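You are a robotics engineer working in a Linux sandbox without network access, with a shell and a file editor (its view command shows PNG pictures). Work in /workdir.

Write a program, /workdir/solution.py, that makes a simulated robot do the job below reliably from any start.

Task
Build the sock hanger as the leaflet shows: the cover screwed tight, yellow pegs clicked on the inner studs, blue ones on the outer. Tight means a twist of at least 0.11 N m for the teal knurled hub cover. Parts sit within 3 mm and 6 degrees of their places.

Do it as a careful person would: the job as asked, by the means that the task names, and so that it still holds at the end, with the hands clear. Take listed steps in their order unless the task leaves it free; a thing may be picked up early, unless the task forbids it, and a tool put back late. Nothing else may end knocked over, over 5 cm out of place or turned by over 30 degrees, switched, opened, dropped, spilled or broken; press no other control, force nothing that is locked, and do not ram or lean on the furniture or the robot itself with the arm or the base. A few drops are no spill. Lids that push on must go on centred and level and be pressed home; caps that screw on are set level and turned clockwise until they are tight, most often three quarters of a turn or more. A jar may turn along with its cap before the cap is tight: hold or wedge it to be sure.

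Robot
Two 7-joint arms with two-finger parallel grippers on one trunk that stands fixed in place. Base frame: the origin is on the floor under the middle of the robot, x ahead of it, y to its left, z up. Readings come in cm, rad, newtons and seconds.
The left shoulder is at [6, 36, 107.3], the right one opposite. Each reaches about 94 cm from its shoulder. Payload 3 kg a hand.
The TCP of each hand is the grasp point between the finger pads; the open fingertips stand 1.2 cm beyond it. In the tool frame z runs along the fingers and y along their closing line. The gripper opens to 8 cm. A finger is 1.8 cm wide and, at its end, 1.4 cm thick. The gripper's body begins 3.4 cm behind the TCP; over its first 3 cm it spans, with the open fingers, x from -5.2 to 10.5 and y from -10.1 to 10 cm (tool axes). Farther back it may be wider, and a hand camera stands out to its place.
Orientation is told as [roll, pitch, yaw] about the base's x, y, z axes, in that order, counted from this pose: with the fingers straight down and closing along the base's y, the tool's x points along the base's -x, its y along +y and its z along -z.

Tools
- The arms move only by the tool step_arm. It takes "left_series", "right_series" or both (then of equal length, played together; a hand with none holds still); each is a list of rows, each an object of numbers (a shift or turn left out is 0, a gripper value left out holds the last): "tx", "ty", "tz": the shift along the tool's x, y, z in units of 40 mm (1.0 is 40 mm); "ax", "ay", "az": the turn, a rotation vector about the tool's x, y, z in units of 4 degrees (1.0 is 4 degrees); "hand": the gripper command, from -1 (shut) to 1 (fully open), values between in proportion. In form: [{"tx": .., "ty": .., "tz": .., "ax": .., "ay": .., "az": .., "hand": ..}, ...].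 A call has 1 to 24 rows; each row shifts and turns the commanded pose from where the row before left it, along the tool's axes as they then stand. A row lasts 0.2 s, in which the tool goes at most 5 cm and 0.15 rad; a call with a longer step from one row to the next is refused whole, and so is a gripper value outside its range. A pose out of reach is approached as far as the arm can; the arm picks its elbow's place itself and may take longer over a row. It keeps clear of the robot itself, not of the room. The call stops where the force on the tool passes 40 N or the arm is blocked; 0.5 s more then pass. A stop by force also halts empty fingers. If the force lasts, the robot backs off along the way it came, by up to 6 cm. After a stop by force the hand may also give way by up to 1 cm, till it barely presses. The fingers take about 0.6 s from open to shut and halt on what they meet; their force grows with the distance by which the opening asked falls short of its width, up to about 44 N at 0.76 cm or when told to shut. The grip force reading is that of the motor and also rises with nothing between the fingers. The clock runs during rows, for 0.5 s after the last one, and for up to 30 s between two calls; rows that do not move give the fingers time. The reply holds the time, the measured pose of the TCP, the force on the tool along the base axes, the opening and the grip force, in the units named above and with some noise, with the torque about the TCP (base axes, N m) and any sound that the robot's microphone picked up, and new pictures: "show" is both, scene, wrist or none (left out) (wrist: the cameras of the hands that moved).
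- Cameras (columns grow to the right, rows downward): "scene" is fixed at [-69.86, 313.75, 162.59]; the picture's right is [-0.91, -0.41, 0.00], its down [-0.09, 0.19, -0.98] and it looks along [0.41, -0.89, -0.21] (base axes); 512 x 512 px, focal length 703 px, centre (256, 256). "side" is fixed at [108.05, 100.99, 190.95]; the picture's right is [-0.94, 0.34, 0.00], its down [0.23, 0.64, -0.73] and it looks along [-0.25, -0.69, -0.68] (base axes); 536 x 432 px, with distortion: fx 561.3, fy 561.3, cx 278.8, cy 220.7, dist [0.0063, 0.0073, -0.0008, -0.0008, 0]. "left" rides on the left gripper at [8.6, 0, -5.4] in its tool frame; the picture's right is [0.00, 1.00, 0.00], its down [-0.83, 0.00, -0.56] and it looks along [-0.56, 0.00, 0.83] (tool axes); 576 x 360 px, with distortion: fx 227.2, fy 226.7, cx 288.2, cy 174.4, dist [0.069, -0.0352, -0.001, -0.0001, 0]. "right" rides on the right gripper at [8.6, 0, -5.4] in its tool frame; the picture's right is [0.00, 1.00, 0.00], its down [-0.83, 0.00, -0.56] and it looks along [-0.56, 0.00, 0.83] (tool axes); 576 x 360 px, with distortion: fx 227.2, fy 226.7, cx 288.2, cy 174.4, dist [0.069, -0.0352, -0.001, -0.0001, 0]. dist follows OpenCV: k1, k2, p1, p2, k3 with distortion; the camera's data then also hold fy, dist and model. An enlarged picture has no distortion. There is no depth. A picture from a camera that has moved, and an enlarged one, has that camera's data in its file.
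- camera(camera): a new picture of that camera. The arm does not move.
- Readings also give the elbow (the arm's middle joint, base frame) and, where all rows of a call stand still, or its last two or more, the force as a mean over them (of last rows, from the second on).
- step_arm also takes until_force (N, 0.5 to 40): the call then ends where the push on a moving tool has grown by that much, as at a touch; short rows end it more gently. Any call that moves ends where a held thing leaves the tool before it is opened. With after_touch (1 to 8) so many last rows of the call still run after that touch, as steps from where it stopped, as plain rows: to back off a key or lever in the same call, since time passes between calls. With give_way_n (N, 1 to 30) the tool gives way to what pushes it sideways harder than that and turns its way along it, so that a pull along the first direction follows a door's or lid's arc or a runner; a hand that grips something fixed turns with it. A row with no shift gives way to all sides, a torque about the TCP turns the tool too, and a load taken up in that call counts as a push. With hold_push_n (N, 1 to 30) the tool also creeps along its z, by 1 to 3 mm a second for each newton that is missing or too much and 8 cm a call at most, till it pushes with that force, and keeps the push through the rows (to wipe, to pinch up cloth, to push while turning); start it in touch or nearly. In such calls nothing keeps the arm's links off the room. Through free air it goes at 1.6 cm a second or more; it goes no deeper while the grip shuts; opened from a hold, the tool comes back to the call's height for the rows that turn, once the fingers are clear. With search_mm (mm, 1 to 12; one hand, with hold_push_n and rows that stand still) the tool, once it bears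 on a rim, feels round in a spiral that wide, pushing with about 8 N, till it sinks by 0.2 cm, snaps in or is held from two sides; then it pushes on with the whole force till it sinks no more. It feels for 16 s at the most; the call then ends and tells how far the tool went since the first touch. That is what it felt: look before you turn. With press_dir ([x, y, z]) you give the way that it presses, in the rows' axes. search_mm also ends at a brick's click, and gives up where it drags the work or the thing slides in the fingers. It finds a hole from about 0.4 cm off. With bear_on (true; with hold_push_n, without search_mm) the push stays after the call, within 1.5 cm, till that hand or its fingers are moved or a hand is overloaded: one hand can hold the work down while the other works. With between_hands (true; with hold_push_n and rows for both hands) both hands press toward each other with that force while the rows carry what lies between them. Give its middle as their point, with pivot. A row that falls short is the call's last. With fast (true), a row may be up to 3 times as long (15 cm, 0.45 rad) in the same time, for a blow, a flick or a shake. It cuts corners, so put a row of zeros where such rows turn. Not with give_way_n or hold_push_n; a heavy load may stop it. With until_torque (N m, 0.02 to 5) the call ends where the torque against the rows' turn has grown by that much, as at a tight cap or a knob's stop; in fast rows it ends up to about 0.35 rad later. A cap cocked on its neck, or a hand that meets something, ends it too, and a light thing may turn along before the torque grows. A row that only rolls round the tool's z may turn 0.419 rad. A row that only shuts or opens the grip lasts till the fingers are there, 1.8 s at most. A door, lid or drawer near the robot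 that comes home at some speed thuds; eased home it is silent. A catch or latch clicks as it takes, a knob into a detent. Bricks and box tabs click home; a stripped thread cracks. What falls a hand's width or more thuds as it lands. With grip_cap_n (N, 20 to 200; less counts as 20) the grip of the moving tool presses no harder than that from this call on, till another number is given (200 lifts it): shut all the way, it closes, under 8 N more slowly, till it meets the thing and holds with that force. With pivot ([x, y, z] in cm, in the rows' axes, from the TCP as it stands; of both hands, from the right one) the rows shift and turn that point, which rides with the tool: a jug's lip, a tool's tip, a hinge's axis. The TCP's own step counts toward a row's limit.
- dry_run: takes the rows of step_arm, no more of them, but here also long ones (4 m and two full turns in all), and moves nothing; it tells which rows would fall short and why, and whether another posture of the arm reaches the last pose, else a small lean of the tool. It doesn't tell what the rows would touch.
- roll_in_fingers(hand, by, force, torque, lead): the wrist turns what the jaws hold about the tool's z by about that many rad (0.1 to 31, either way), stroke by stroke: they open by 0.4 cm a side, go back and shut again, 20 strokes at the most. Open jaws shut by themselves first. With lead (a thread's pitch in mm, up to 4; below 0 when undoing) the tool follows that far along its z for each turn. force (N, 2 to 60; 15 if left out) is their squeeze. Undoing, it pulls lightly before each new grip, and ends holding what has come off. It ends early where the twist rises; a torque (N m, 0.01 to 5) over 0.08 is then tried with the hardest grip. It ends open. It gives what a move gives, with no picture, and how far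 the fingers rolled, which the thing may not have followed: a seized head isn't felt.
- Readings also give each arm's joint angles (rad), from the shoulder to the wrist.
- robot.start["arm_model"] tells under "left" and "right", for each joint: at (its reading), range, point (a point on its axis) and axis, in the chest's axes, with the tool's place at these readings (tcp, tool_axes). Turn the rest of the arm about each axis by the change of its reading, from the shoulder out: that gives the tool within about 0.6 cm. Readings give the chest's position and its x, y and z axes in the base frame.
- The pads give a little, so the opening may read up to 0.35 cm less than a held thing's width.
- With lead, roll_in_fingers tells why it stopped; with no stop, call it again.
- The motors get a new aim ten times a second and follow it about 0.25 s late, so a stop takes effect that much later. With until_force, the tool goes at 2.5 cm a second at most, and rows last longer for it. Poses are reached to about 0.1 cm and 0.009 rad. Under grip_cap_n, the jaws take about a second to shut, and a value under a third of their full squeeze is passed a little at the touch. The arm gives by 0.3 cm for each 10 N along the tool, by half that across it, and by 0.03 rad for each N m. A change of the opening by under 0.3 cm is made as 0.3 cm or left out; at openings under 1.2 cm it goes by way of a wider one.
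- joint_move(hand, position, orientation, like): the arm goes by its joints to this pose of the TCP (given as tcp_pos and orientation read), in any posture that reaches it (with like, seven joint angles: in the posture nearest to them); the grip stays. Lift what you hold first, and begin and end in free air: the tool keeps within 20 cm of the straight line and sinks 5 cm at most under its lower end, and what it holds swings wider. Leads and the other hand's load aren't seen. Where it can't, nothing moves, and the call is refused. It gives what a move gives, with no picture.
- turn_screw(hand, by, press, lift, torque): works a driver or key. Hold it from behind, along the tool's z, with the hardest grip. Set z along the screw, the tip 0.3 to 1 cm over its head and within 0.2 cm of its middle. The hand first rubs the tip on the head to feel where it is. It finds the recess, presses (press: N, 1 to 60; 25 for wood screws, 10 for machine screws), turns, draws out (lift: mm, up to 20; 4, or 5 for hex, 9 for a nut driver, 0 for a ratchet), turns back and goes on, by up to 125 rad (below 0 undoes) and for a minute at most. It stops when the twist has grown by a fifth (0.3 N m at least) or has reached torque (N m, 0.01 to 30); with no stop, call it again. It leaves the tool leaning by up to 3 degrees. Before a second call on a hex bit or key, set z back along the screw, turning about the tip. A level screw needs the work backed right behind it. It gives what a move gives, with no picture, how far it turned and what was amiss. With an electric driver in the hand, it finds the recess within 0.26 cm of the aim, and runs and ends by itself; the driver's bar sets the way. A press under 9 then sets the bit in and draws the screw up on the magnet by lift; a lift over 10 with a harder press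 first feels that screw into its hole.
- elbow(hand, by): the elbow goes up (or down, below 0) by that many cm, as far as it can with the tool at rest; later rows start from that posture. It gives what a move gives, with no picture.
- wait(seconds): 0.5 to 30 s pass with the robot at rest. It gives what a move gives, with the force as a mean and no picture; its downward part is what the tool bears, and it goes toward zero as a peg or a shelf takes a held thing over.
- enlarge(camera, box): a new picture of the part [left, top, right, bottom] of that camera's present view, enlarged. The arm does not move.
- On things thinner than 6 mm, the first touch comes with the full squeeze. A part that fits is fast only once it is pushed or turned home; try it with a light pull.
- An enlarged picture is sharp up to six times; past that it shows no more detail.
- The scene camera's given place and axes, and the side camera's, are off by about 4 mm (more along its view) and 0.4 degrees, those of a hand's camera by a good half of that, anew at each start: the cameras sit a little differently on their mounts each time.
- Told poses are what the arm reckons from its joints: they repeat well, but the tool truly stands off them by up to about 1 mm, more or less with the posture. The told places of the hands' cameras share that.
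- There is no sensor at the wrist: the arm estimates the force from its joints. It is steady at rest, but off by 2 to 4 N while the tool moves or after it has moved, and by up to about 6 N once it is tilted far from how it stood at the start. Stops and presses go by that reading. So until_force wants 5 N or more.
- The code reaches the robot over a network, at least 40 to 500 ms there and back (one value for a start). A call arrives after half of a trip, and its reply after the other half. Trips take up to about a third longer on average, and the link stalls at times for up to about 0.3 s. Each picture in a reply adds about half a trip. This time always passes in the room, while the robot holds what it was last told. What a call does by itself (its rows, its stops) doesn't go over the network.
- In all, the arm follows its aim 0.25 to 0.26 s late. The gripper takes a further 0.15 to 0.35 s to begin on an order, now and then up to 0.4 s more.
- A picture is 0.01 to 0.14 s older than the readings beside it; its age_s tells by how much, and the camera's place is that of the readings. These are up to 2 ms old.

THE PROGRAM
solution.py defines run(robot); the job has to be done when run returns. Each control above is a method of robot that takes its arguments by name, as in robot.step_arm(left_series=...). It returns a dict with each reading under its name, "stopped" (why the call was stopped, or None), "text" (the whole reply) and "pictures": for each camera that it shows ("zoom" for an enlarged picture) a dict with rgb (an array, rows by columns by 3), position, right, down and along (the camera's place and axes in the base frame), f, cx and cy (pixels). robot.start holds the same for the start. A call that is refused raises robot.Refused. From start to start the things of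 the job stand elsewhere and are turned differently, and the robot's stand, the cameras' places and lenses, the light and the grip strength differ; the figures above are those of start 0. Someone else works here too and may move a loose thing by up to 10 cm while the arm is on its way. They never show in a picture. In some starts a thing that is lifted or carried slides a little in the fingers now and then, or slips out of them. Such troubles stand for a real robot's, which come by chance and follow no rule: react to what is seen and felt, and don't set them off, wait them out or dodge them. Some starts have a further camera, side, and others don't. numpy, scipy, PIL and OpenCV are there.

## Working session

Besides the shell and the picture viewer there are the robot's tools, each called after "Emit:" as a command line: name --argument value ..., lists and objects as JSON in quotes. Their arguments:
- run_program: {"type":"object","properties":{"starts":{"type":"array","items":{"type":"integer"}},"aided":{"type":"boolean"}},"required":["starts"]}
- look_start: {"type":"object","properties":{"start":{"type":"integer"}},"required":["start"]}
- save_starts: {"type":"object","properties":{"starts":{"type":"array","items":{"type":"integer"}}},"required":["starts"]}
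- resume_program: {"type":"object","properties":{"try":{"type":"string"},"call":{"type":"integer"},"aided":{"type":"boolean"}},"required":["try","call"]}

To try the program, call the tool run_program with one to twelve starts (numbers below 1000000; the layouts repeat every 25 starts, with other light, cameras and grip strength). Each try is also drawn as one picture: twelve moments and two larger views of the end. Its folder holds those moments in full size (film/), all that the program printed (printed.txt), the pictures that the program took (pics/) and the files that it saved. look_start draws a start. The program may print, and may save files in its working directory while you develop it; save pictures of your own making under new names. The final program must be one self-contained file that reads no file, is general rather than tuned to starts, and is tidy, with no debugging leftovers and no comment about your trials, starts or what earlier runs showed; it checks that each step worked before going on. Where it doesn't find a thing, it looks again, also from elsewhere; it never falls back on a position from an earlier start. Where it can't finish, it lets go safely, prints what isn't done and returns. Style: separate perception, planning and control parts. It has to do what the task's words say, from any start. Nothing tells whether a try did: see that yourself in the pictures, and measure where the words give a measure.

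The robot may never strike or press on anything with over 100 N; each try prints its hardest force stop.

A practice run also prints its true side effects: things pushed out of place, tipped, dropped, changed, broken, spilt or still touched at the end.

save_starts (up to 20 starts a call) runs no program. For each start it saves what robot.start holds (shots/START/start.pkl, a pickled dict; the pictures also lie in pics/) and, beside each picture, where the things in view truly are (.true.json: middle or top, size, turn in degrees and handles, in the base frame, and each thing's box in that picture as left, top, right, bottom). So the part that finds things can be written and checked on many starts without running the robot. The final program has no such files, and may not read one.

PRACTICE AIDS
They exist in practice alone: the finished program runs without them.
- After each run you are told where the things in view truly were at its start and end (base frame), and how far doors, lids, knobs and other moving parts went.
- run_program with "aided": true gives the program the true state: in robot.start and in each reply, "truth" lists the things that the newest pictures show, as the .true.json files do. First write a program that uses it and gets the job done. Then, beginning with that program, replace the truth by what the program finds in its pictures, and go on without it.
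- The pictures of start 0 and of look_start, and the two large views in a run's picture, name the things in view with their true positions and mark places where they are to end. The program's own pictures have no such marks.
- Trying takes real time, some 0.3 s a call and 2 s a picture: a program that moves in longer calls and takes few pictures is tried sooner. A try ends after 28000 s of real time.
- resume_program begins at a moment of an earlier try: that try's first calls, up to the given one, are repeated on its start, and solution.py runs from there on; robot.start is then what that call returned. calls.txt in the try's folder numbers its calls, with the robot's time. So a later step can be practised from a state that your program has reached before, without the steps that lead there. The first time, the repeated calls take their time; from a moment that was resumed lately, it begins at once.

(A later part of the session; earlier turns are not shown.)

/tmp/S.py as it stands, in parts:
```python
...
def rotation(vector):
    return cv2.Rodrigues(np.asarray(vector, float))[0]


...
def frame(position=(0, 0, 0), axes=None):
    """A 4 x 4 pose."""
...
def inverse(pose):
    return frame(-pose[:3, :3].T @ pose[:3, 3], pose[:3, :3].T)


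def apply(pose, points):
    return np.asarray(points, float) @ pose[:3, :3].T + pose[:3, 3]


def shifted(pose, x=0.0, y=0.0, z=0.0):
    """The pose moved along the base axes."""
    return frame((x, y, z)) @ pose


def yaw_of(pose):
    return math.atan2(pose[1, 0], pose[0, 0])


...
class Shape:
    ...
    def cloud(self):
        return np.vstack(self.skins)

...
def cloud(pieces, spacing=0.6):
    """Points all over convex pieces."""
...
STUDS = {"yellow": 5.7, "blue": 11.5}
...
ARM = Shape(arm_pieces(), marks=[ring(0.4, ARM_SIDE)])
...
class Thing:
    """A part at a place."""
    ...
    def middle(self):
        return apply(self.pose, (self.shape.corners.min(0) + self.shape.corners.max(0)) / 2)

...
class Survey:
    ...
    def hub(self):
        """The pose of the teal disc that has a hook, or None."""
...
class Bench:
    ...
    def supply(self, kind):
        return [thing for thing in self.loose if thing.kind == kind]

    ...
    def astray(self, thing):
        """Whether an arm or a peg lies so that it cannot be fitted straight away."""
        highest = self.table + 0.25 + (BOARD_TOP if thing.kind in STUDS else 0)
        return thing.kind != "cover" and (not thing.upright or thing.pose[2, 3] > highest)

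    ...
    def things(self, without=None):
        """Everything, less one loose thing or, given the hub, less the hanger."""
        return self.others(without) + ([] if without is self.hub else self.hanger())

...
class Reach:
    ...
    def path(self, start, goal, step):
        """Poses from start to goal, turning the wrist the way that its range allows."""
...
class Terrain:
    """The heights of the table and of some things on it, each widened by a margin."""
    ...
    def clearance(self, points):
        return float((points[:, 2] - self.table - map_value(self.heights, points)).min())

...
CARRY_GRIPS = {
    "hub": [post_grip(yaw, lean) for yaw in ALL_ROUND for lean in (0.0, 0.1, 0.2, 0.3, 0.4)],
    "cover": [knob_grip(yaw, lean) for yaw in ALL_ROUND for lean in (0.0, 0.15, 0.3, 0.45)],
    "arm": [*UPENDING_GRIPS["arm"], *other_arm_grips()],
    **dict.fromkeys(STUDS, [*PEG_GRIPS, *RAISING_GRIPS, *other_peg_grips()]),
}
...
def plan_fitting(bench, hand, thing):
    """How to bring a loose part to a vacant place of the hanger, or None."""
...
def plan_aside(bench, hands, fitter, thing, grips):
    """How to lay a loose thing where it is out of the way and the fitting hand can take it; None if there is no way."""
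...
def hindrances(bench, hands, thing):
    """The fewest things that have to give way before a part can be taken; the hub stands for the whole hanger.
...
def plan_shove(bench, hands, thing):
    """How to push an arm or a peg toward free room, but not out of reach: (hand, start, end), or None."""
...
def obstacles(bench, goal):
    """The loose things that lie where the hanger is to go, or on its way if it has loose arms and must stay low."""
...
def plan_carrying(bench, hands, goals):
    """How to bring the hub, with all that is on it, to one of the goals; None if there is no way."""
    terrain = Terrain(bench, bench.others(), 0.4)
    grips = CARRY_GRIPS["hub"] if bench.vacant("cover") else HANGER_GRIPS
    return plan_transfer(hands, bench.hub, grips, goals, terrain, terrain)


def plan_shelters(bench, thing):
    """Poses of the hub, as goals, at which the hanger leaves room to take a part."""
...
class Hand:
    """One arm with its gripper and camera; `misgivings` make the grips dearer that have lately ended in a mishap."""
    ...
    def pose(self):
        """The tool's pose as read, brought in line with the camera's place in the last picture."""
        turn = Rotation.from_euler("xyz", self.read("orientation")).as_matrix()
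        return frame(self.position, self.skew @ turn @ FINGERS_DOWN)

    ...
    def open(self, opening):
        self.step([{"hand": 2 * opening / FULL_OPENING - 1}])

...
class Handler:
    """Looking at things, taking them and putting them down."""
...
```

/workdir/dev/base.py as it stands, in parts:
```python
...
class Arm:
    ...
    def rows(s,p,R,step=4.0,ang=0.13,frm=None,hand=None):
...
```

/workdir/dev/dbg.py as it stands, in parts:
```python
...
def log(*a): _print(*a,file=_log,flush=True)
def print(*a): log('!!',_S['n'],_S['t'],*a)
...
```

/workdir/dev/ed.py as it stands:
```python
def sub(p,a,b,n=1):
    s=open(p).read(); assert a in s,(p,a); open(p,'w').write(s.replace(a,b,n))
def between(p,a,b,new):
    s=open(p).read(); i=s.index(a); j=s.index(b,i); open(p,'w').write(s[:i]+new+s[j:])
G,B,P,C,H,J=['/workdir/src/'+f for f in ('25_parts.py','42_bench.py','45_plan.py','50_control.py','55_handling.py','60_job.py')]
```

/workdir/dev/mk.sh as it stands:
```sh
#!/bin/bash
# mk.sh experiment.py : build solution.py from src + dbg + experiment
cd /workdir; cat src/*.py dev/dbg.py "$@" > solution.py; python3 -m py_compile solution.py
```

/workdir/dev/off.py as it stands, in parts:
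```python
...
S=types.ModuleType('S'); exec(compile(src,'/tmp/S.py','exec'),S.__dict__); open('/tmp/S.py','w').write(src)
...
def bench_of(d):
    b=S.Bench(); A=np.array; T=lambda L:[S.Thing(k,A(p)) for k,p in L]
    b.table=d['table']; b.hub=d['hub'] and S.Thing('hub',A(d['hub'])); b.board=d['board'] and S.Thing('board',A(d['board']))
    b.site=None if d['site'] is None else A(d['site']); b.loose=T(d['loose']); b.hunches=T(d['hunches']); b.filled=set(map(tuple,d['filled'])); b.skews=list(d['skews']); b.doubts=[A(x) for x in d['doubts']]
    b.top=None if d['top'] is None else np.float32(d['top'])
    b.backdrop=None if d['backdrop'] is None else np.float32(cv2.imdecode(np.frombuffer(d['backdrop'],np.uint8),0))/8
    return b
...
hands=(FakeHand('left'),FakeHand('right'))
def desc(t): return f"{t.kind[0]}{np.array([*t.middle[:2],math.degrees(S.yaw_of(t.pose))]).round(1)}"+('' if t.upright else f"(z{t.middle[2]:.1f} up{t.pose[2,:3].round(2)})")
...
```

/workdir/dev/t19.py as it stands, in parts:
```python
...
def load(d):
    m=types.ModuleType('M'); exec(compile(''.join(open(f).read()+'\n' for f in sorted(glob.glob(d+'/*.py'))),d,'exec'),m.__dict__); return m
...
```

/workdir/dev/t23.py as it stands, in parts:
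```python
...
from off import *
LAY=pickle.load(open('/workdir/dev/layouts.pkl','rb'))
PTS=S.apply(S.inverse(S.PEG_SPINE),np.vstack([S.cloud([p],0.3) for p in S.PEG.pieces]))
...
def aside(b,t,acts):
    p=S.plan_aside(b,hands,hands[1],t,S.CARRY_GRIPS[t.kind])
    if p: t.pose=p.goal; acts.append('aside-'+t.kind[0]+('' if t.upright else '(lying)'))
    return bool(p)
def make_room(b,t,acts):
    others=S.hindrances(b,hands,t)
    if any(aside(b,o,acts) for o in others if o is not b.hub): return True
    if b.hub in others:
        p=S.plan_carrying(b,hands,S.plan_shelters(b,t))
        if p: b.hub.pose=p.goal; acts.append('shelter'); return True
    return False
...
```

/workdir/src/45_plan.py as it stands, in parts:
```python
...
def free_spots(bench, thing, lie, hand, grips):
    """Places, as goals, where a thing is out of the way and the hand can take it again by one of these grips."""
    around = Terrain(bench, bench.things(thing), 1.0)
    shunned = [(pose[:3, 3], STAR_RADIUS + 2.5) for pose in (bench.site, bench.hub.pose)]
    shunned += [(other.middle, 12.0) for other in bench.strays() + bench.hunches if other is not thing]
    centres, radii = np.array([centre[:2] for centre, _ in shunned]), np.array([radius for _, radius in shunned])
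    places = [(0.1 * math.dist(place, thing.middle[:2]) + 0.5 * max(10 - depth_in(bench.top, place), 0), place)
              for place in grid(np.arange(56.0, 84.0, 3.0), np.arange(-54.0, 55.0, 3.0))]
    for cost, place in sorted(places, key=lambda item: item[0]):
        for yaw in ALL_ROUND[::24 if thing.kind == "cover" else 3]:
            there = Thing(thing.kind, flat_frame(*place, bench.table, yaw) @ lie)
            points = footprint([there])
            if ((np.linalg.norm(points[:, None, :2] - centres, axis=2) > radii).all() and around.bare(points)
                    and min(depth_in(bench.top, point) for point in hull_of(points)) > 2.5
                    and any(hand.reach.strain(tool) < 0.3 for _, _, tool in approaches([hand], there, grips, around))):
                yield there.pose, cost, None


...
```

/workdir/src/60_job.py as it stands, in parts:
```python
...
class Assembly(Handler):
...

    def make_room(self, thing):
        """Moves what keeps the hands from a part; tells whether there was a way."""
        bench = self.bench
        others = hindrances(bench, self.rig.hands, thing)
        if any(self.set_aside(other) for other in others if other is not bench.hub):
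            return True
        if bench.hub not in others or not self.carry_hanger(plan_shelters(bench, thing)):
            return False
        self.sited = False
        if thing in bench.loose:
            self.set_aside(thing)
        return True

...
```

View /workdir/m0.png

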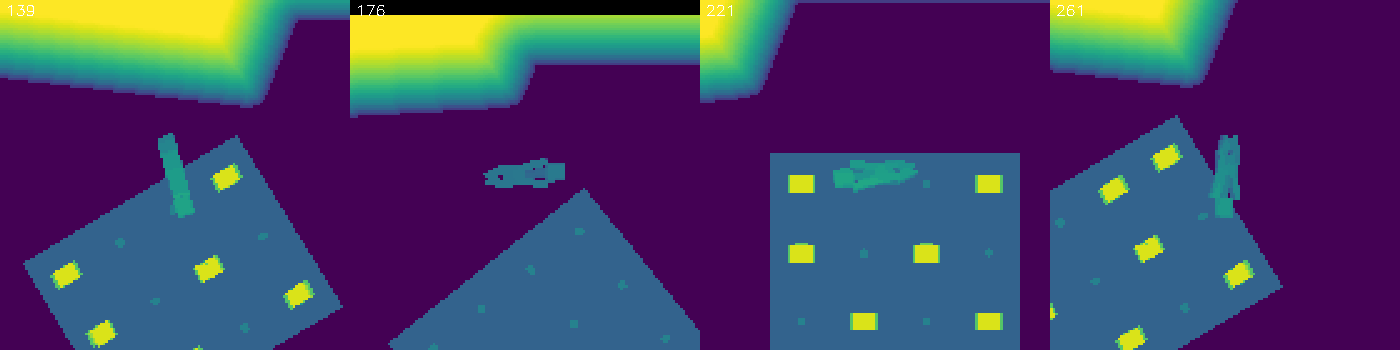

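```bash
cd /workdir; cat > /tmp/e.py <<'EOF'
import sys; sys.path.insert(0,'/workdir/dev')
from ed import *
sub(P,'(other.middle, 12.0) for other in','(other.middle, 16.0) for other in')
between(J,'    def make_room(self, thing):','        if bench.hub not in others or','''    def make_room(self, thing, depth=2):
        """Moves what keeps the hands from a part, or else what is in the way of that; tells whether there was a way."""
        bench = self.bench
        others = hindrances(bench, self.rig.hands, thing)
        loose = [other for other in others if other is not bench.hub]
        if any(map(self.set_aside, loose)) or depth and any(self.make_room(other, depth - 1) for other in loose):
            return True
''')
T='/workdir/dev/t23.py'
between(T,'def make_room(b,t,acts):','    if b.hub in others','''def make_room(b,t,acts,depth=2):
    others=S.hindrances(b,hands,t); loose=[o for o in others if o is not b.hub]
    if any(aside(b,o,acts) for o in loose) or depth and any(make_room(b,o,acts,depth-1) for o in loose): return True
''')
EOF
python /tmp/e.py; cd dev; export OMP_NUM_THREADS=1 OPENBLAS_NUM_THREADS=1; python t23.py - 139 221 261 | cut -c1-300;  time timeout 540 python t23.py 480 840 | cut -c1-260 | grep -vE "True.*\]  1?[0-9]\.[0-9]$"
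```

```text
139 True 11 6 y[  89.5  -25.3 -165.3](z75.7 up[-0.99 -0.   -0.16]) ['aside-b', 'shove1.0', 'aside-b', 'aside-y(lying)', 'aside-y']  5.4
221 True 8 6 y[ 88.2 -29.7   8.2](z75.9 up[-0.29  0.95 -0.1 ]) ['aside-b', 'shove1.0', 'aside-b', 'aside-b', 'aside-y(lying)', 'aside-y']  8.6
261 True 11 7 y[ 87.8 -34.2 -96.7](z75.3 up[-0.29 -0.94 -0.16]) ['aside-y', 'aside-b', 'aside-y(lying)', 'aside-y']  5.9
ok 3 of 3 acts 5.0 shoved 2 max time 8.6
ok 360 of 360 acts 2.41 shoved 37 max time 12.6
real	5m26.802s
user	10m46.390s
sys	0m0.530s
```

```bash
cd /workdir/dev; cat > t25.py <<'EOF'
"""offline coverage: random stray arms; does the chain of remedies make them fittable?"""
from off import *
LAY=pickle.load(open('/workdir/dev/layouts.pkl','rb'))
PTS=S.apply(S.inverse(S.ARM_SPINE),np.vstack([S.cloud([p],0.3) for p in S.ARM.pieces]))
def settle(b,xy,yaw,quarter,without=None):
    T=S.Terrain(b,b.things(without),0.0); best=None
    for pitch in np.arange(-0.3,0.31,0.02):
        for roll in (0,-0.15,0.15,-0.3,0.3):
            sp=S.frame((*xy,b.table),S.rotation((0,0,yaw))@S.rotation((0,pitch,0))@S.rotation((roll+quarter*math.pi/2,0,0)))
            h=-T.clearance(S.apply(sp,PTS))
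            if best is None or h<best[0]-0.01 or (h<best[0]+0.01 and abs(pitch)+abs(roll)<best[2]): best=(h,sp,abs(pitch)+abs(roll))
    if best[0]>2.6: return None
    return S.Thing('arm',S.shifted(best[1],z=best[0])@S.inverse(S.ARM_SPINE))
def scene(seed):
    rng=np.random.default_rng(seed)
    while True:
        k=int(rng.integers(25)); b=bench_of(LAY[k]); b.hub.pose=b.site
        arms=sorted(b.supply('arm'),key=lambda t:t.middle[0]); n=int(rng.choice([0,1,2,3,4,4,5,5]))
        b.filled={('arm',i) for i in rng.permutation(6)[:n].tolist()}
        for t in arms[:n+1]: b.loose.remove(t)
        for t in S.obstacles(b,b.site): b.loose.remove(t)
        p=arms[n]; f=rng.choice([0,0,rng.random()]); xy=p.middle[:2]*(1-f)+f*b.site[:2,3]+rng.normal(size=2)*1.2
        t=settle(b,xy,S.yaw_of(p.pose)+rng.normal()*(0.2+2*f),int(rng.choice([0,1,3])))
        if t: b.loose.append(t); return k,b,t
def aside(b,t,acts):
    p=S.plan_aside(b,hands,hands[t.kind!='arm'],t,S.CARRY_GRIPS[t.kind])
    if p: t.pose=p.goal; acts.append('aside-'+t.kind[0]+('' if t.upright else '(lying)'))
    return bool(p)
def make_room(b,t,acts,depth=2):
    others=S.hindrances(b,hands,t); loose=[o for o in others if o is not b.hub]
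    if any(aside(b,o,acts) for o in loose) or depth and any(make_room(b,o,acts,depth-1) for o in loose): return True
    if b.hub in others:
        p=S.plan_carrying(b,hands,S.plan_shelters(b,t))
        if p: b.hub.pose=p.goal; acts.append('shelter'); return True
    return False
def shove(b,t,acts):
    p=b.astray(t) and S.plan_shove(b,hands,t)
    if not p: return False
    way=(p[2]-p[1])[:2,3]; way*=(np.linalg.norm(way)-1.2)/np.linalg.norm(way); sp=t.pose@S.ARM_SPINE
    u=settle(b,sp[:2,3]+way,S.yaw_of(sp),round(math.atan2(sp[2,1],sp[2,2])/(math.pi/2)),t)
    if u: t.pose=u.pose
    acts.append('shove%.1f'%np.linalg.norm(way)); return True
def trial(seed):
    k,b,t=scene(seed); d0=desc(t); acts=[]; rem=[shove,make_room]; t0=time.time(); n=len(b.supply('arm'))-1; ok=False
    while len(acts)<14 and not ok:
        if aside(b,t,acts): ok=not b.astray(t); continue
        ok=bool(S.plan_fitting(b,hands[0],t))
        rem.reverse()
        if ok or not any(r(b,t,acts) for r in rem): break
    return seed,ok,k,n,d0,acts,desc(t) if not ok else '',round(time.time()-t0,1)
if __name__=='__main__':
    import multiprocessing as mp
    seeds=range(int(sys.argv[1]),int(sys.argv[2])) if len(sys.argv)==3 else map(int,sys.argv[2:])
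    cv2.setNumThreads(1); R=[]
    with mp.Pool(2) as pool:
        for r in pool.imap(trial,seeds):
            R.append(r)
            if not r[1] or len(r[5])>4 or len(sys.argv)!=3: print(*r,flush=True)
    print('ok',sum(r[1] for r in R),'of',len(R),'acts',np.mean([len(r[5]) for r in R]).round(2),'shoved',sum(any('shove' in a for a in r[5]) for r in R),'max time',max(r[-1] for r in R))
EOF
export OMP_NUM_THREADS=1 OPENBLAS_NUM_THREADS=1; time timeout 560 python t25.py 0 300 | cut -c1-220
```

```text
31 True 13 0 a[ 92.4  31.4 -98.3](z74.8 up[-0. -1. -0.]) ['shove3.5', 'shove3.5', 'shove3.5', 'aside-a(lying)', 'aside-a']  1.9
104 True 17 0 a[ 92.3  24.8 -88.6](z74.7 up[-0. -1. -0.]) ['shove3.5', 'shove3.5', 'shove3.5', 'aside-a(lying)', 'aside-a']  1.8
183 True 24 0 a[ 91.9  29.7 -93.2](z74.7 up[-0. -1. -0.]) ['shove3.5', 'shove3.5', 'shove3.5', 'aside-a(lying)', 'aside-a']  2.0
198 True 10 0 a[ 90.9  20.7 -97.4](z74.6 up[-0. -1. -0.]) ['shove3.5', 'shove3.5', 'shove3.5', 'aside-a(lying)', 'aside-a']  1.8
203 True 7 0 a[ 93.1  27.3 -93.2](z74.8 up[-0. -1. -0.]) ['shove2.0', 'shove2.0', 'shove3.5', 'shove3.5', 'shove3.5', 'aside-a(lying)', 'aside-a']  6.5
ok 300 of 300 acts 1.45 shoved 40 max time 6.5
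real	1m37.624s
user	3m11.204s
sys	0m0.688s
```

```bash
cd /workdir; cat > dev/e13.py <<'EOF'

# ---- practice-only injector: drops at lift-off of far parts ----
import random as _random
_rng=_random.Random(); _D={'armed':False,'left':4,'seeded':False}
_travel=Handler.travel
def _drop_travel(self,hand,goal,opening=None):
    if not _D['seeded']:
        _D['seeded']=True; _rng.seed(int(hand.lens['rgb'].sum()))
    t=hand.load and hand.load.thing
    p=0 if not t else 0.55 if t.kind in STUDS and t.upright and t.middle[0]>82 else 0.35 if t.kind=='arm' and t.middle[0]>84 else 0
    _D['armed']=_D['left']>0 and _rng.random()<p and hand
    try: return _travel(self,hand,goal,opening)
    finally: _D['armed']=False
Handler.travel=_drop_travel
_step=Hand.step
def _drop_step(self,rows,**o):
    if _D['armed'] is self and len(rows)>4:
        _D['armed']=False; _D['left']-=1
        k=_rng.randrange(0,3); rows=[dict(r) for r in rows[:k+2]]
        rows[k]['hand']=2*(self.width+1.2)/8-1
        _step(self,rows,**o); log('  DROP',_S['n'],self.load.thing.kind,'row',k,self.position)
        _step(self,[{'hand':-1}]); self.rig.reading['stopped']='dropped'
        return False
    return _step(self,rows,**o)
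Hand.step=_drop_step
EOF
cp -r src bak/j; dev/mk.sh dev/e13.py
```

```text
(no output)
```

Emit:
run_program --starts '[600,603,604,605,608,609,611,614,621,624]' --aided true

```text
start 600: the program ran to its end; ended at 1028 s after 575 calls; force stops 0; side effects: none; picture: runs/029_start600/film.png
truly, at the start (base frame, cm): teal hanger hub middle [77.4, 3.6, 75.3], turned -72.0 degrees; white hanger arm middle [62.2, 22.3, 75.1], turned -91.0 degrees; white hanger arm middle [66.2, 24.1, 75.1], turned -82.0 degrees; white hanger arm middle [71.2, 25.5, 75.1], turned -82.0 degrees; white hanger arm middle [75.8, 24.6, 75.1], turned -97.0 degrees; white hanger arm middle [91.2, 29.2, 75.1], turned -103.0 degrees; white hanger arm middle [84.1, 30.8, 75.1], turned -79.0 degrees; teal knurled hub cover middle [59.2, -28.6, 75.0], turned -84.0 degrees; yellow hanger peg middle [70.8, -27.6, 78.0], turned -62.0 degrees; yellow hanger peg middle [82.6, -38.3, 78.0], turned -62.0 degrees; yellow hanger peg middle [75.4, -36.5, 78.0], turned -62.0 degrees; yellow hanger peg middle [78.0, -29.5, 78.0], turned -62.0 degrees; yellow hanger peg middle [82.8, -26.9, 78.0], turned -62.0 degrees; yellow hanger peg middle [85.2, -31.3, 78.0], turned -62.0 degrees; blue hanger peg middle [73.1, -32.1, 78.0], turned -62.0 degrees; blue hanger peg middle [77.8, -40.9, 78.0], turned -62.0 degrees
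truly, at the end (base frame, cm): teal hanger hub middle [62.4, 1.8, 75.3], turned 91.0 degrees; white hanger arm middle [74.7, 6.5, 75.1], turned 31.0 degrees; white hanger arm middle [74.8, -2.6, 75.1], turned -30.0 degrees; white hanger arm middle [66.9, 10.9, 75.1], turned 91.0 degrees; white hanger arm middle [59.1, 6.2, 75.1], turned 152.0 degrees; white hanger arm middle [59.3, -2.8, 75.1], turned -148.0 degrees; white hanger arm middle [67.2, -7.2, 75.1], turned -89.0 degrees; teal knurled hub cover middle [67.0, 1.9, 76.4], turned 168.0 degrees; yellow hanger peg middle [66.9, 10.7, 78.6], turned 92.0 degrees; yellow hanger peg middle [74.6, -2.4, 78.6], turned 151.0 degrees; yellow hanger peg middle [74.6, 6.4, 78.6], turned 31.0 degrees; yellow hanger peg middle [67.1, -7.0, 78.6], turned 90.0 degrees; yellow hanger peg middle [59.4, -2.7, 78.6], turned 31.0 degrees; yellow hanger peg middle [59.2, 6.1, 78.6], turned 152.0 degrees; blue hanger peg middle [66.8, 16.5, 78.6], turned 95.0 degrees; blue hanger peg middle [79.6, -5.3, 78.6], turned 155.0 degrees

start 603: the program ran to its end; ended at 1247 s after 664 calls; force stops 0; side effects: none; picture: runs/029_start603/film.png
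truly, at the start (base frame, cm): teal hanger hub middle [68.4, -0.1, 75.3], turned -88.0 degrees; white hanger arm middle [59.3, 22.8, 75.1], turned -68.0 degrees; white hanger arm middle [66.8, 26.3, 75.1], turned -95.0 degrees; white hanger arm middle [71.6, 29.3, 75.1], turned -93.0 degrees; white hanger arm middle [75.0, 31.0, 75.1], turned -90.0 degrees; white hanger arm middle [93.0, 25.2, 75.1], turned -68.0 degrees; white hanger arm middle [85.6, 26.6, 75.1], turned -75.0 degrees; teal knurled hub cover middle [59.8, -22.3, 75.0], turned -105.0 degrees; yellow hanger peg middle [77.0, -13.3, 78.0], turned -110.0 degrees; yellow hanger peg middle [76.9, -29.3, 78.0], turned -110.0 degrees; yellow hanger peg middle [73.5, -22.7, 78.0], turned -110.0 degrees; yellow hanger peg middle [80.4, -19.9, 78.0], turned -110.0 degrees; yellow hanger peg middle [85.6, -21.8, 78.0], turned -110.0 degrees; yellow hanger peg middle [83.8, -26.5, 78.0], turned -110.0 degrees; blue hanger peg middle [75.2, -18.0, 78.0], turned -110.0 degrees; blue hanger peg middle [71.8, -27.4, 78.0], turned -110.0 degrees
truly, at the end (base frame, cm): teal hanger hub middle [66.4, 3.2, 75.3], turned 146.0 degrees; white hanger arm middle [61.5, 12.1, 75.1], turned 147.0 degrees; white hanger arm middle [69.7, 16.0, 75.1], turned 85.0 degrees; white hanger arm middle [61.0, 3.1, 75.1], turned -154.0 degrees; white hanger arm middle [68.4, -1.9, 75.1], turned -94.0 degrees; white hanger arm middle [76.4, 2.0, 75.1], turned -34.0 degrees; white hanger arm middle [77.2, 10.9, 75.1], turned 26.0 degrees; teal knurled hub cover middle [69.0, 7.0, 76.4], turned -98.0 degrees; yellow hanger peg middle [61.7, 12.0, 78.6], turned 147.0 degrees; yellow hanger peg middle [77.0, 10.9, 78.6], turned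 -154.0 degrees; yellow hanger peg middle [61.2, 3.2, 78.6], turned -154.0 degrees; yellow hanger peg middle [69.7, 15.8, 78.6], turned 86.0 degrees; yellow hanger peg middle [76.3, 2.1, 78.6], turned 147.0 degrees; yellow hanger peg middle [68.4, -1.7, 78.6], turned -94.0 degrees; blue hanger peg middle [55.9, 0.7, 78.6], turned -152.0 degrees; blue hanger peg middle [68.0, -7.5, 78.6], turned -92.0 degrees

start 604: the program ran to its end; ended at 1337 s after 783 calls; force stops 0; side effects: none; picture: runs/029_start604/film.png
truly, at the start (base frame, cm): teal hanger hub middle [75.3, -6.0, 75.3], turned -80.0 degrees; white hanger arm middle [55.3, 26.0, 75.1], turned -84.0 degrees; white hanger arm middle [64.9, 29.7, 75.1], turned -94.0 degrees; white hanger arm middle [70.8, 21.5, 75.1], turned -88.0 degrees; white hanger arm middle [76.3, 25.6, 75.1], turned -95.0 degrees; white hanger arm middle [81.3, 32.0, 75.1], turned -87.0 degrees; white hanger arm middle [87.2, 21.2, 75.1], turned -98.0 degrees; teal knurled hub cover middle [63.2, -21.0, 75.0], turned -80.0 degrees; yellow hanger peg middle [77.8, -19.7, 78.0], turned -99.0 degrees; yellow hanger peg middle [80.9, -35.4, 78.0], turned -99.0 degrees; yellow hanger peg middle [76.3, -29.6, 78.0], turned -99.0 degrees; yellow hanger peg middle [82.5, -25.5, 78.0], turned -99.0 degrees; yellow hanger peg middle [87.9, -26.4, 78.0], turned -99.0 degrees; yellow hanger peg middle [87.1, -31.3, 78.0], turned -99.0 degrees; blue hanger peg middle [77.0, -24.7, 78.0], turned -99.0 degrees; blue hanger peg middle [75.5, -34.6, 78.0], turned -99.0 degrees
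truly, at the end (base frame, cm): teal hanger hub middle [62.5, 2.2, 75.3], turned 90.0 degrees; white hanger arm middle [59.3, 6.7, 75.1], turned 150.0 degrees; white hanger arm middle [59.4, -2.4, 75.1], turned -149.0 degrees; white hanger arm middle [67.1, 11.1, 75.1], turned 90.0 degrees; white hanger arm middle [74.9, 6.6, 75.1], turned 29.0 degrees; white hanger arm middle [74.9, -2.3, 75.1], turned -29.0 degrees; white hanger arm middle [67.1, -6.9, 75.1], turned -90.0 degrees; teal knurled hub cover middle [67.1, 2.2, 76.4], turned -125.0 degrees; yellow hanger peg middle [67.1, 10.9, 78.6], turned 89.0 degrees; yellow hanger peg middle [74.7, -2.2, 78.6], turned 150.0 degrees; yellow hanger peg middle [59.5, 6.5, 78.6], turned 149.0 degrees; yellow hanger peg middle [74.7, 6.5, 78.6], turned -151.0 degrees; yellow hanger peg middle [59.5, -2.3, 78.6], turned 31.0 degrees; yellow hanger peg middle [67.1, -6.7, 78.6], turned 90.0 degrees; blue hanger peg middle [67.1, 16.8, 78.6], turned 92.0 degrees; blue hanger peg middle [79.8, -5.1, 78.6], turned 152.0 degrees

start 605: the program ran to its end; ended at 1345 s after 772 calls; force stops 0; side effects: none; picture: runs/029_start605/film.png
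truly, at the start (base frame, cm): teal hanger hub middle [79.1, -0.5, 75.3], turned -82.0 degrees; white hanger arm middle [57.6, 32.6, 75.1], turned -86.0 degrees; white hanger arm middle [64.0, 24.4, 75.1], turned -83.0 degrees; white hanger arm middle [71.6, 22.8, 75.1], turned -94.0 degrees; white hanger arm middle [76.5, 29.7, 75.1], turned -93.0 degrees; white hanger arm middle [90.4, 23.5, 75.1], turned -92.0 degrees; white hanger arm middle [83.0, 30.3, 75.1], turned -89.0 degrees; teal knurled hub cover middle [60.5, -30.1, 75.0], turned -82.0 degrees; yellow hanger peg middle [70.7, -19.7, 78.0], turned -51.0 degrees; yellow hanger peg middle [84.4, -28.0, 78.0], turned -51.0 degrees; yellow hanger peg middle [77.0, -27.5, 78.0], turned -51.0 degrees; yellow hanger peg middle [78.1, -20.2, 78.0], turned -51.0 degrees; yellow hanger peg middle [82.4, -16.7, 78.0], turned -51.0 degrees; yellow hanger peg middle [85.6, -20.6, 78.0], turned -51.0 degrees; blue hanger peg middle [73.9, -23.6, 78.0], turned -51.0 degrees; blue hanger peg middle [80.1, -31.4, 78.0], turned -51.0 degrees
truly, at the end (base frame, cm): teal hanger hub middle [72.6, 5.2, 75.3], turned -87.0 degrees; white hanger arm middle [75.4, 9.9, 75.1], turned 35.0 degrees; white hanger arm middle [60.6, -0.1, 75.1], turned -146.0 degrees; white hanger arm middle [68.6, -4.1, 75.1], turned -85.0 degrees; white hanger arm middle [76.1, 0.9, 75.1], turned -26.0 degrees; white hanger arm middle [67.6, 13.9, 75.1], turned 93.0 degrees; white hanger arm middle [59.9, 8.9, 75.1], turned 154.0 degrees; teal knurled hub cover middle [68.0, 4.9, 76.4], turned 56.0 degrees; yellow hanger peg middle [75.9, 1.0, 78.6], turned -25.0 degrees; yellow hanger peg middle [75.3, 9.8, 78.6], turned 35.0 degrees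; yellow hanger peg middle [60.7, -0.1, 78.6], turned 35.0 degrees; yellow hanger peg middle [60.0, 8.9, 78.6], turned -26.0 degrees; yellow hanger peg middle [68.6, -3.9, 78.6], turned -85.0 degrees; yellow hanger peg middle [67.6, 13.7, 78.6], turned -87.0 degrees; blue hanger peg middle [54.9, 11.5, 78.6], turned 157.0 degrees; blue hanger peg middle [81.2, -1.5, 78.6], turned -24.0 degrees

start 608: the program ran to its end; ended at 2677 s after 1443 calls; force stops 0; side effects: none; picture: runs/029_start608/film.png
truly, at the start (base frame, cm): teal hanger hub middle [72.7, 5.7, 75.3], turned -113.0 degrees; white hanger arm middle [57.2, 22.8, 75.1], turned -104.0 degrees; white hanger arm middle [63.0, 29.8, 75.1], turned -81.0 degrees; white hanger arm middle [69.8, 26.1, 75.1], turned -90.0 degrees; white hanger arm middle [74.4, 23.8, 75.1], turned -87.0 degrees; white hanger arm middle [79.5, 32.7, 75.1], turned -91.0 degrees; white hanger arm middle [84.7, 32.4, 75.1], turned -110.0 degrees; teal knurled hub cover middle [65.0, -14.9, 75.0], turned -70.0 degrees; yellow hanger peg middle [76.3, -23.7, 78.0], turned -90.0 degrees; yellow hanger peg middle [81.8, -38.7, 78.0], turned -90.0 degrees; yellow hanger peg middle [76.3, -33.7, 78.0], turned -90.0 degrees; yellow hanger peg middle [81.8, -28.7, 78.0], turned -90.0 degrees; yellow hanger peg middle [87.3, -28.6, 78.0], turned -90.0 degrees; yellow hanger peg middle [87.3, -33.6, 78.0], turned -90.0 degrees; blue hanger peg middle [76.3, -28.7, 78.0], turned -90.0 degrees; blue hanger peg middle [76.3, -38.7, 78.0], turned -90.0 degrees
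truly, at the end (base frame, cm): teal hanger hub middle [71.7, 9.9, 75.3], turned -34.0 degrees; white hanger arm middle [68.6, -2.9, 75.1], turned -93.0 degrees; white hanger arm middle [77.3, 10.0, 75.1], turned 27.0 degrees; white hanger arm middle [76.8, 1.1, 75.1], turned -34.0 degrees; white hanger arm middle [61.7, 11.0, 75.1], turned 147.0 degrees; white hanger arm middle [69.7, 15.0, 75.1], turned 88.0 degrees; white hanger arm middle [61.2, 2.0, 75.1], turned -153.0 degrees; teal knurled hub cover middle [69.2, 6.1, 76.4], turned 98.0 degrees; yellow hanger peg middle [76.6, 1.2, 78.6], turned -33.0 degrees; yellow hanger peg middle [61.4, 2.1, 78.6], turned 28.0 degrees; yellow hanger peg middle [77.1, 9.9, 78.6], turned 27.0 degrees; yellow hanger peg middle [68.6, -2.7, 78.6], turned -94.0 degrees; yellow hanger peg middle [69.7, 14.8, 78.6], turned -92.0 degrees; yellow hanger peg middle [61.9, 10.9, 78.6], turned -33.0 degrees; blue hanger peg middle [68.3, -8.5, 78.6], turned -91.0 degrees; blue hanger peg middle [81.4, -2.0, 78.6], turned 148.0 degrees

start 609: the program ran to its end; ended at 1514 s after 805 calls; force stops 0; side effects: none; picture: runs/029_start609/film.png
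truly, at the start (base frame, cm): teal hanger hub middle [80.7, 5.1, 75.3], turned -111.0 degrees; white hanger arm middle [59.2, 16.7, 75.1], turned -72.0 degrees; white hanger arm middle [62.4, 32.4, 75.1], turned -81.0 degrees; white hanger arm middle [70.1, 31.0, 75.1], turned -98.0 degrees; white hanger arm middle [76.4, 28.4, 75.1], turned -87.0 degrees; white hanger arm middle [91.2, 27.0, 75.1], turned -77.0 degrees; white hanger arm middle [84.1, 28.8, 75.1], turned -87.0 degrees; teal knurled hub cover middle [60.2, -24.3, 75.0], turned -114.0 degrees; yellow hanger peg middle [72.3, -18.8, 78.0], turned -76.0 degrees; yellow hanger peg middle [81.3, -31.9, 78.0], turned -76.0 degrees; yellow hanger peg middle [74.8, -28.5, 78.0], turned -76.0 degrees; yellow hanger peg middle [78.9, -22.2, 78.0], turned -76.0 degrees; yellow hanger peg middle [84.2, -20.9, 78.0], turned -76.0 degrees; yellow hanger peg middle [85.4, -25.7, 78.0], turned -76.0 degrees; blue hanger peg middle [73.5, -23.6, 78.0], turned -76.0 degrees; blue hanger peg middle [76.0, -33.3, 78.0], turned -76.0 degrees
truly, at the end (base frame, cm): teal hanger hub middle [64.3, 5.5, 75.3], turned 36.0 degrees; white hanger arm middle [74.2, 7.1, 75.1], turned 37.0 degrees; white hanger arm middle [58.8, 5.4, 75.1], turned 156.0 degrees; white hanger arm middle [66.0, 10.8, 75.1], turned 96.0 degrees; white hanger arm middle [75.2, -1.9, 75.1], turned -24.0 degrees; white hanger arm middle [59.7, -3.5, 75.1], turned -144.0 degrees; white hanger arm middle [67.9, -7.1, 75.1], turned -84.0 degrees; teal knurled hub cover middle [67.0, 1.8, 76.4], turned 152.0 degrees; yellow hanger peg middle [66.1, 10.6, 78.6], turned 97.0 degrees; yellow hanger peg middle [75.0, -1.8, 78.6], turned 156.0 degrees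; yellow hanger peg middle [74.1, 7.0, 78.6], turned 36.0 degrees; yellow hanger peg middle [67.9, -6.9, 78.6], turned 96.0 degrees; yellow hanger peg middle [59.0, 5.4, 78.6], turned 155.0 degrees; yellow hanger peg middle [59.8, -3.3, 78.6], turned -144.0 degrees; blue hanger peg middle [65.4, 16.3, 78.6], turned 99.0 degrees; blue hanger peg middle [80.3, -4.2, 78.6], turned 160.0 degrees

start 611: the program ran to its end; ended at 1400 s after 730 calls; force stops 0; side effects: none; picture: runs/029_start611/film.png
truly, at the start (base frame, cm): teal hanger hub middle [76.7, 3.3, 75.3], turned -98.0 degrees; white hanger arm middle [58.0, 27.3, 75.1], turned -83.0 degrees; white hanger arm middle [62.0, 20.0, 75.1], turned -92.0 degrees; white hanger arm middle [68.7, 23.4, 75.1], turned -116.0 degrees; white hanger arm middle [75.2, 29.2, 75.1], turned -85.0 degrees; white hanger arm middle [90.0, 30.1, 75.1], turned -98.0 degrees; white hanger arm middle [82.4, 26.5, 75.1], turned -71.0 degrees; teal knurled hub cover middle [62.1, -30.6, 75.0], turned -95.0 degrees; yellow hanger peg middle [72.2, -22.4, 78.0], turned -59.0 degrees; yellow hanger peg middle [84.7, -32.4, 78.0], turned -59.0 degrees; yellow hanger peg middle [77.4, -31.0, 78.0], turned -59.0 degrees; yellow hanger peg middle [79.5, -23.9, 78.0], turned -59.0 degrees; yellow hanger peg middle [84.2, -21.0, 78.0], turned -59.0 degrees; yellow hanger peg middle [86.8, -25.3, 78.0], turned -59.0 degrees; blue hanger peg middle [74.8, -26.7, 78.0], turned -59.0 degrees; blue hanger peg middle [80.0, -35.3, 78.0], turned -59.0 degrees
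truly, at the end (base frame, cm): teal hanger hub middle [62.4, 2.1, 75.3], turned 91.0 degrees; white hanger arm middle [66.9, 11.1, 75.1], turned 91.0 degrees; white hanger arm middle [59.1, 6.5, 75.1], turned 151.0 degrees; white hanger arm middle [74.8, 6.7, 75.1], turned 31.0 degrees; white hanger arm middle [59.3, -2.5, 75.1], turned -149.0 degrees; white hanger arm middle [67.2, -6.8, 75.1], turned -88.0 degrees; white hanger arm middle [74.8, -2.2, 75.1], turned -29.0 degrees; teal knurled hub cover middle [67.0, 2.1, 76.4], turned -143.0 degrees; yellow hanger peg middle [59.3, 6.4, 78.6], turned 152.0 degrees; yellow hanger peg middle [66.9, 10.9, 78.6], turned 91.0 degrees; yellow hanger peg middle [74.6, 6.6, 78.6], turned -149.0 degrees; yellow hanger peg middle [74.7, -2.1, 78.6], turned 151.0 degrees; yellow hanger peg middle [67.2, -6.6, 78.6], turned 92.0 degrees; yellow hanger peg middle [59.5, -2.4, 78.6], turned -149.0 degrees; blue hanger peg middle [79.7, -4.9, 78.6], turned 153.0 degrees; blue hanger peg middle [67.3, -12.4, 78.6], turned 96.0 degrees

start 614: the program ran to its end; ended at 1132 s after 663 calls; force stops 0; side effects: none; picture: runs/029_start614/film.png
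truly, at the start (base frame, cm): teal hanger hub middle [69.7, 1.4, 75.3], turned -81.0 degrees; white hanger arm middle [60.8, 23.0, 75.1], turned -105.0 degrees; white hanger arm middle [65.8, 19.6, 75.1], turned -92.0 degrees; white hanger arm middle [70.7, 31.9, 75.1], turned -95.0 degrees; white hanger arm middle [75.3, 22.2, 75.1], turned -98.0 degrees; white hanger arm middle [80.1, 19.5, 75.1], turned -90.0 degrees; white hanger arm middle [85.3, 21.4, 75.1], turned -73.0 degrees; teal knurled hub cover middle [61.1, -27.1, 75.0], turned -115.0 degrees; yellow hanger peg middle [72.6, -20.7, 78.0], turned -71.0 degrees; yellow hanger peg middle [82.7, -33.1, 78.0], turned -71.0 degrees; yellow hanger peg middle [75.8, -30.1, 78.0], turned -71.0 degrees; yellow hanger peg middle [79.4, -23.6, 78.0], turned -71.0 degrees; yellow hanger peg middle [84.6, -21.8, 78.0], turned -71.0 degrees; yellow hanger peg middle [86.2, -26.6, 78.0], turned -71.0 degrees; blue hanger peg middle [74.2, -25.4, 78.0], turned -71.0 degrees; blue hanger peg middle [77.5, -34.9, 78.0], turned -71.0 degrees
truly, at the end (base frame, cm): teal hanger hub middle [64.7, 6.1, 75.3], turned 31.0 degrees; white hanger arm middle [59.3, 6.5, 75.1], turned 151.0 degrees; white hanger arm middle [74.9, 6.6, 75.1], turned 30.0 degrees; white hanger arm middle [67.2, -6.8, 75.1], turned -89.0 degrees; white hanger arm middle [74.9, -2.2, 75.1], turned -29.0 degrees; white hanger arm middle [67.0, 11.2, 75.1], turned 91.0 degrees; white hanger arm middle [59.4, -2.5, 75.1], turned -148.0 degrees; teal knurled hub cover middle [67.1, 2.1, 76.4], turned 147.0 degrees; yellow hanger peg middle [67.0, 11.0, 78.6], turned 90.0 degrees; yellow hanger peg middle [59.6, -2.4, 78.6], turned 32.0 degrees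; yellow hanger peg middle [74.7, 6.6, 78.6], turned 30.0 degrees; yellow hanger peg middle [67.2, -6.6, 78.6], turned 91.0 degrees; yellow hanger peg middle [74.8, -2.1, 78.6], turned 151.0 degrees; yellow hanger peg middle [59.4, 6.4, 78.6], turned 151.0 degrees; blue hanger peg middle [67.0, 16.7, 78.6], turned 93.0 degrees; blue hanger peg middle [79.8, -4.9, 78.6], turned 152.0 degrees

start 621: the program ran to its end; ended at 1518 s after 889 calls; force stops 0; side effects: none; picture: runs/029_start621/film.png
truly, at the start (base frame, cm): teal hanger hub middle [69.7, 5.3, 75.3], turned -70.0 degrees; white hanger arm middle [60.8, 24.1, 75.1], turned -99.0 degrees; white hanger arm middle [65.6, 26.2, 75.1], turned -89.0 degrees; white hanger arm middle [69.1, 30.4, 75.1], turned -91.0 degrees; white hanger arm middle [75.3, 23.3, 75.1], turned -100.0 degrees; white hanger arm middle [82.3, 25.9, 75.1], turned -89.0 degrees; white hanger arm middle [87.3, 30.6, 75.1], turned -102.0 degrees; teal knurled hub cover middle [63.3, -19.6, 75.0], turned -104.0 degrees; yellow hanger peg middle [74.5, -12.5, 78.0], turned -89.0 degrees; yellow hanger peg middle [80.3, -27.4, 78.0], turned -89.0 degrees; yellow hanger peg middle [74.7, -22.5, 78.0], turned -89.0 degrees; yellow hanger peg middle [80.1, -17.4, 78.0], turned -89.0 degrees; yellow hanger peg middle [85.6, -17.3, 78.0], turned -89.0 degrees; yellow hanger peg middle [85.7, -22.3, 78.0], turned -89.0 degrees; blue hanger peg middle [74.6, -17.5, 78.0], turned -89.0 degrees; blue hanger peg middle [74.8, -27.5, 78.0], turned -89.0 degrees
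truly, at the end (base frame, cm): teal hanger hub middle [62.3, 8.3, 75.3], turned 86.0 degrees; white hanger arm middle [67.4, 17.0, 75.1], turned 87.0 degrees; white hanger arm middle [59.4, 13.0, 75.1], turned 146.0 degrees; white hanger arm middle [75.0, 11.9, 75.1], turned 26.0 degrees; white hanger arm middle [58.8, 4.0, 75.1], turned -153.0 degrees; white hanger arm middle [74.4, 3.0, 75.1], turned -33.0 degrees; white hanger arm middle [66.2, -1.1, 75.1], turned -94.0 degrees; teal knurled hub cover middle [66.9, 8.0, 76.4], turned -160.0 degrees; yellow hanger peg middle [67.4, 16.8, 78.6], turned 87.0 degrees; yellow hanger peg middle [74.2, 3.1, 78.6], turned 146.0 degrees; yellow hanger peg middle [59.6, 12.9, 78.6], turned 145.0 degrees; yellow hanger peg middle [74.8, 11.8, 78.6], turned -153.0 degrees; yellow hanger peg middle [58.9, 4.1, 78.6], turned 26.0 degrees; yellow hanger peg middle [66.3, -0.9, 78.6], turned 87.0 degrees; blue hanger peg middle [67.7, 22.6, 78.6], turned 87.0 degrees; blue hanger peg middle [80.0, 14.4, 78.6], turned -152.0 degrees

start 624: the program ran to its end; ended at 998 s after 582 calls; force stops 0; side effects: none; picture: runs/029_start624/film.png
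truly, at the start (base frame, cm): teal hanger hub middle [76.2, 5.3, 75.3], turned -120.0 degrees; white hanger arm middle [56.7, 22.5, 75.1], turned -95.0 degrees; white hanger arm middle [63.7, 30.0, 75.1], turned -87.0 degrees; white hanger arm middle [69.8, 25.0, 75.1], turned -103.0 degrees; white hanger arm middle [75.2, 30.4, 75.1], turned -88.0 degrees; white hanger arm middle [89.3, 30.6, 75.1], turned -95.0 degrees; white hanger arm middle [82.1, 35.0, 75.1], turned -92.0 degrees; teal knurled hub cover middle [63.5, -15.1, 75.0], turned -89.0 degrees; yellow hanger peg middle [72.4, -19.5, 78.0], turned -69.0 degrees; yellow hanger peg middle [83.0, -31.5, 78.0], turned -69.0 degrees; yellow hanger peg middle [76.1, -28.8, 78.0], turned -69.0 degrees; yellow hanger peg middle [79.4, -22.2, 78.0], turned -69.0 degrees; yellow hanger peg middle [84.5, -20.2, 78.0], turned -69.0 degrees; yellow hanger peg middle [86.3, -24.8, 78.0], turned -69.0 degrees; blue hanger peg middle [74.2, -24.2, 78.0], turned -69.0 degrees; blue hanger peg middle [77.9, -33.5, 78.0], turned -69.0 degrees
truly, at the end (base frame, cm): teal hanger hub middle [72.8, 8.7, 75.3], turned -53.0 degrees; white hanger arm middle [65.8, -2.5, 75.1], turned -111.0 degrees; white hanger arm middle [78.1, 7.1, 75.1], turned 8.0 degrees; white hanger arm middle [74.7, -1.3, 75.1], turned -52.0 degrees; white hanger arm middle [72.6, 14.2, 75.1], turned 67.0 degrees; white hanger arm middle [63.5, 12.9, 75.1], turned 129.0 degrees; white hanger arm middle [60.2, 4.6, 75.1], turned -171.0 degrees; teal knurled hub cover middle [69.1, 5.9, 76.4], turned 63.0 degrees; yellow hanger peg middle [60.4, 4.6, 78.6], turned 8.0 degrees; yellow hanger peg middle [77.9, 7.1, 78.6], turned 8.0 degrees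; yellow hanger peg middle [65.8, -2.3, 78.6], turned 69.0 degrees; yellow hanger peg middle [74.5, -1.1, 78.6], turned -52.0 degrees; yellow hanger peg middle [63.7, 12.8, 78.6], turned -52.0 degrees; yellow hanger peg middle [72.5, 14.0, 78.6], turned 68.0 degrees; blue hanger peg middle [83.6, 7.9, 78.6], turned 8.0 degrees; blue hanger peg middle [78.1, -5.7, 78.6], turned 129.0 degrees
```

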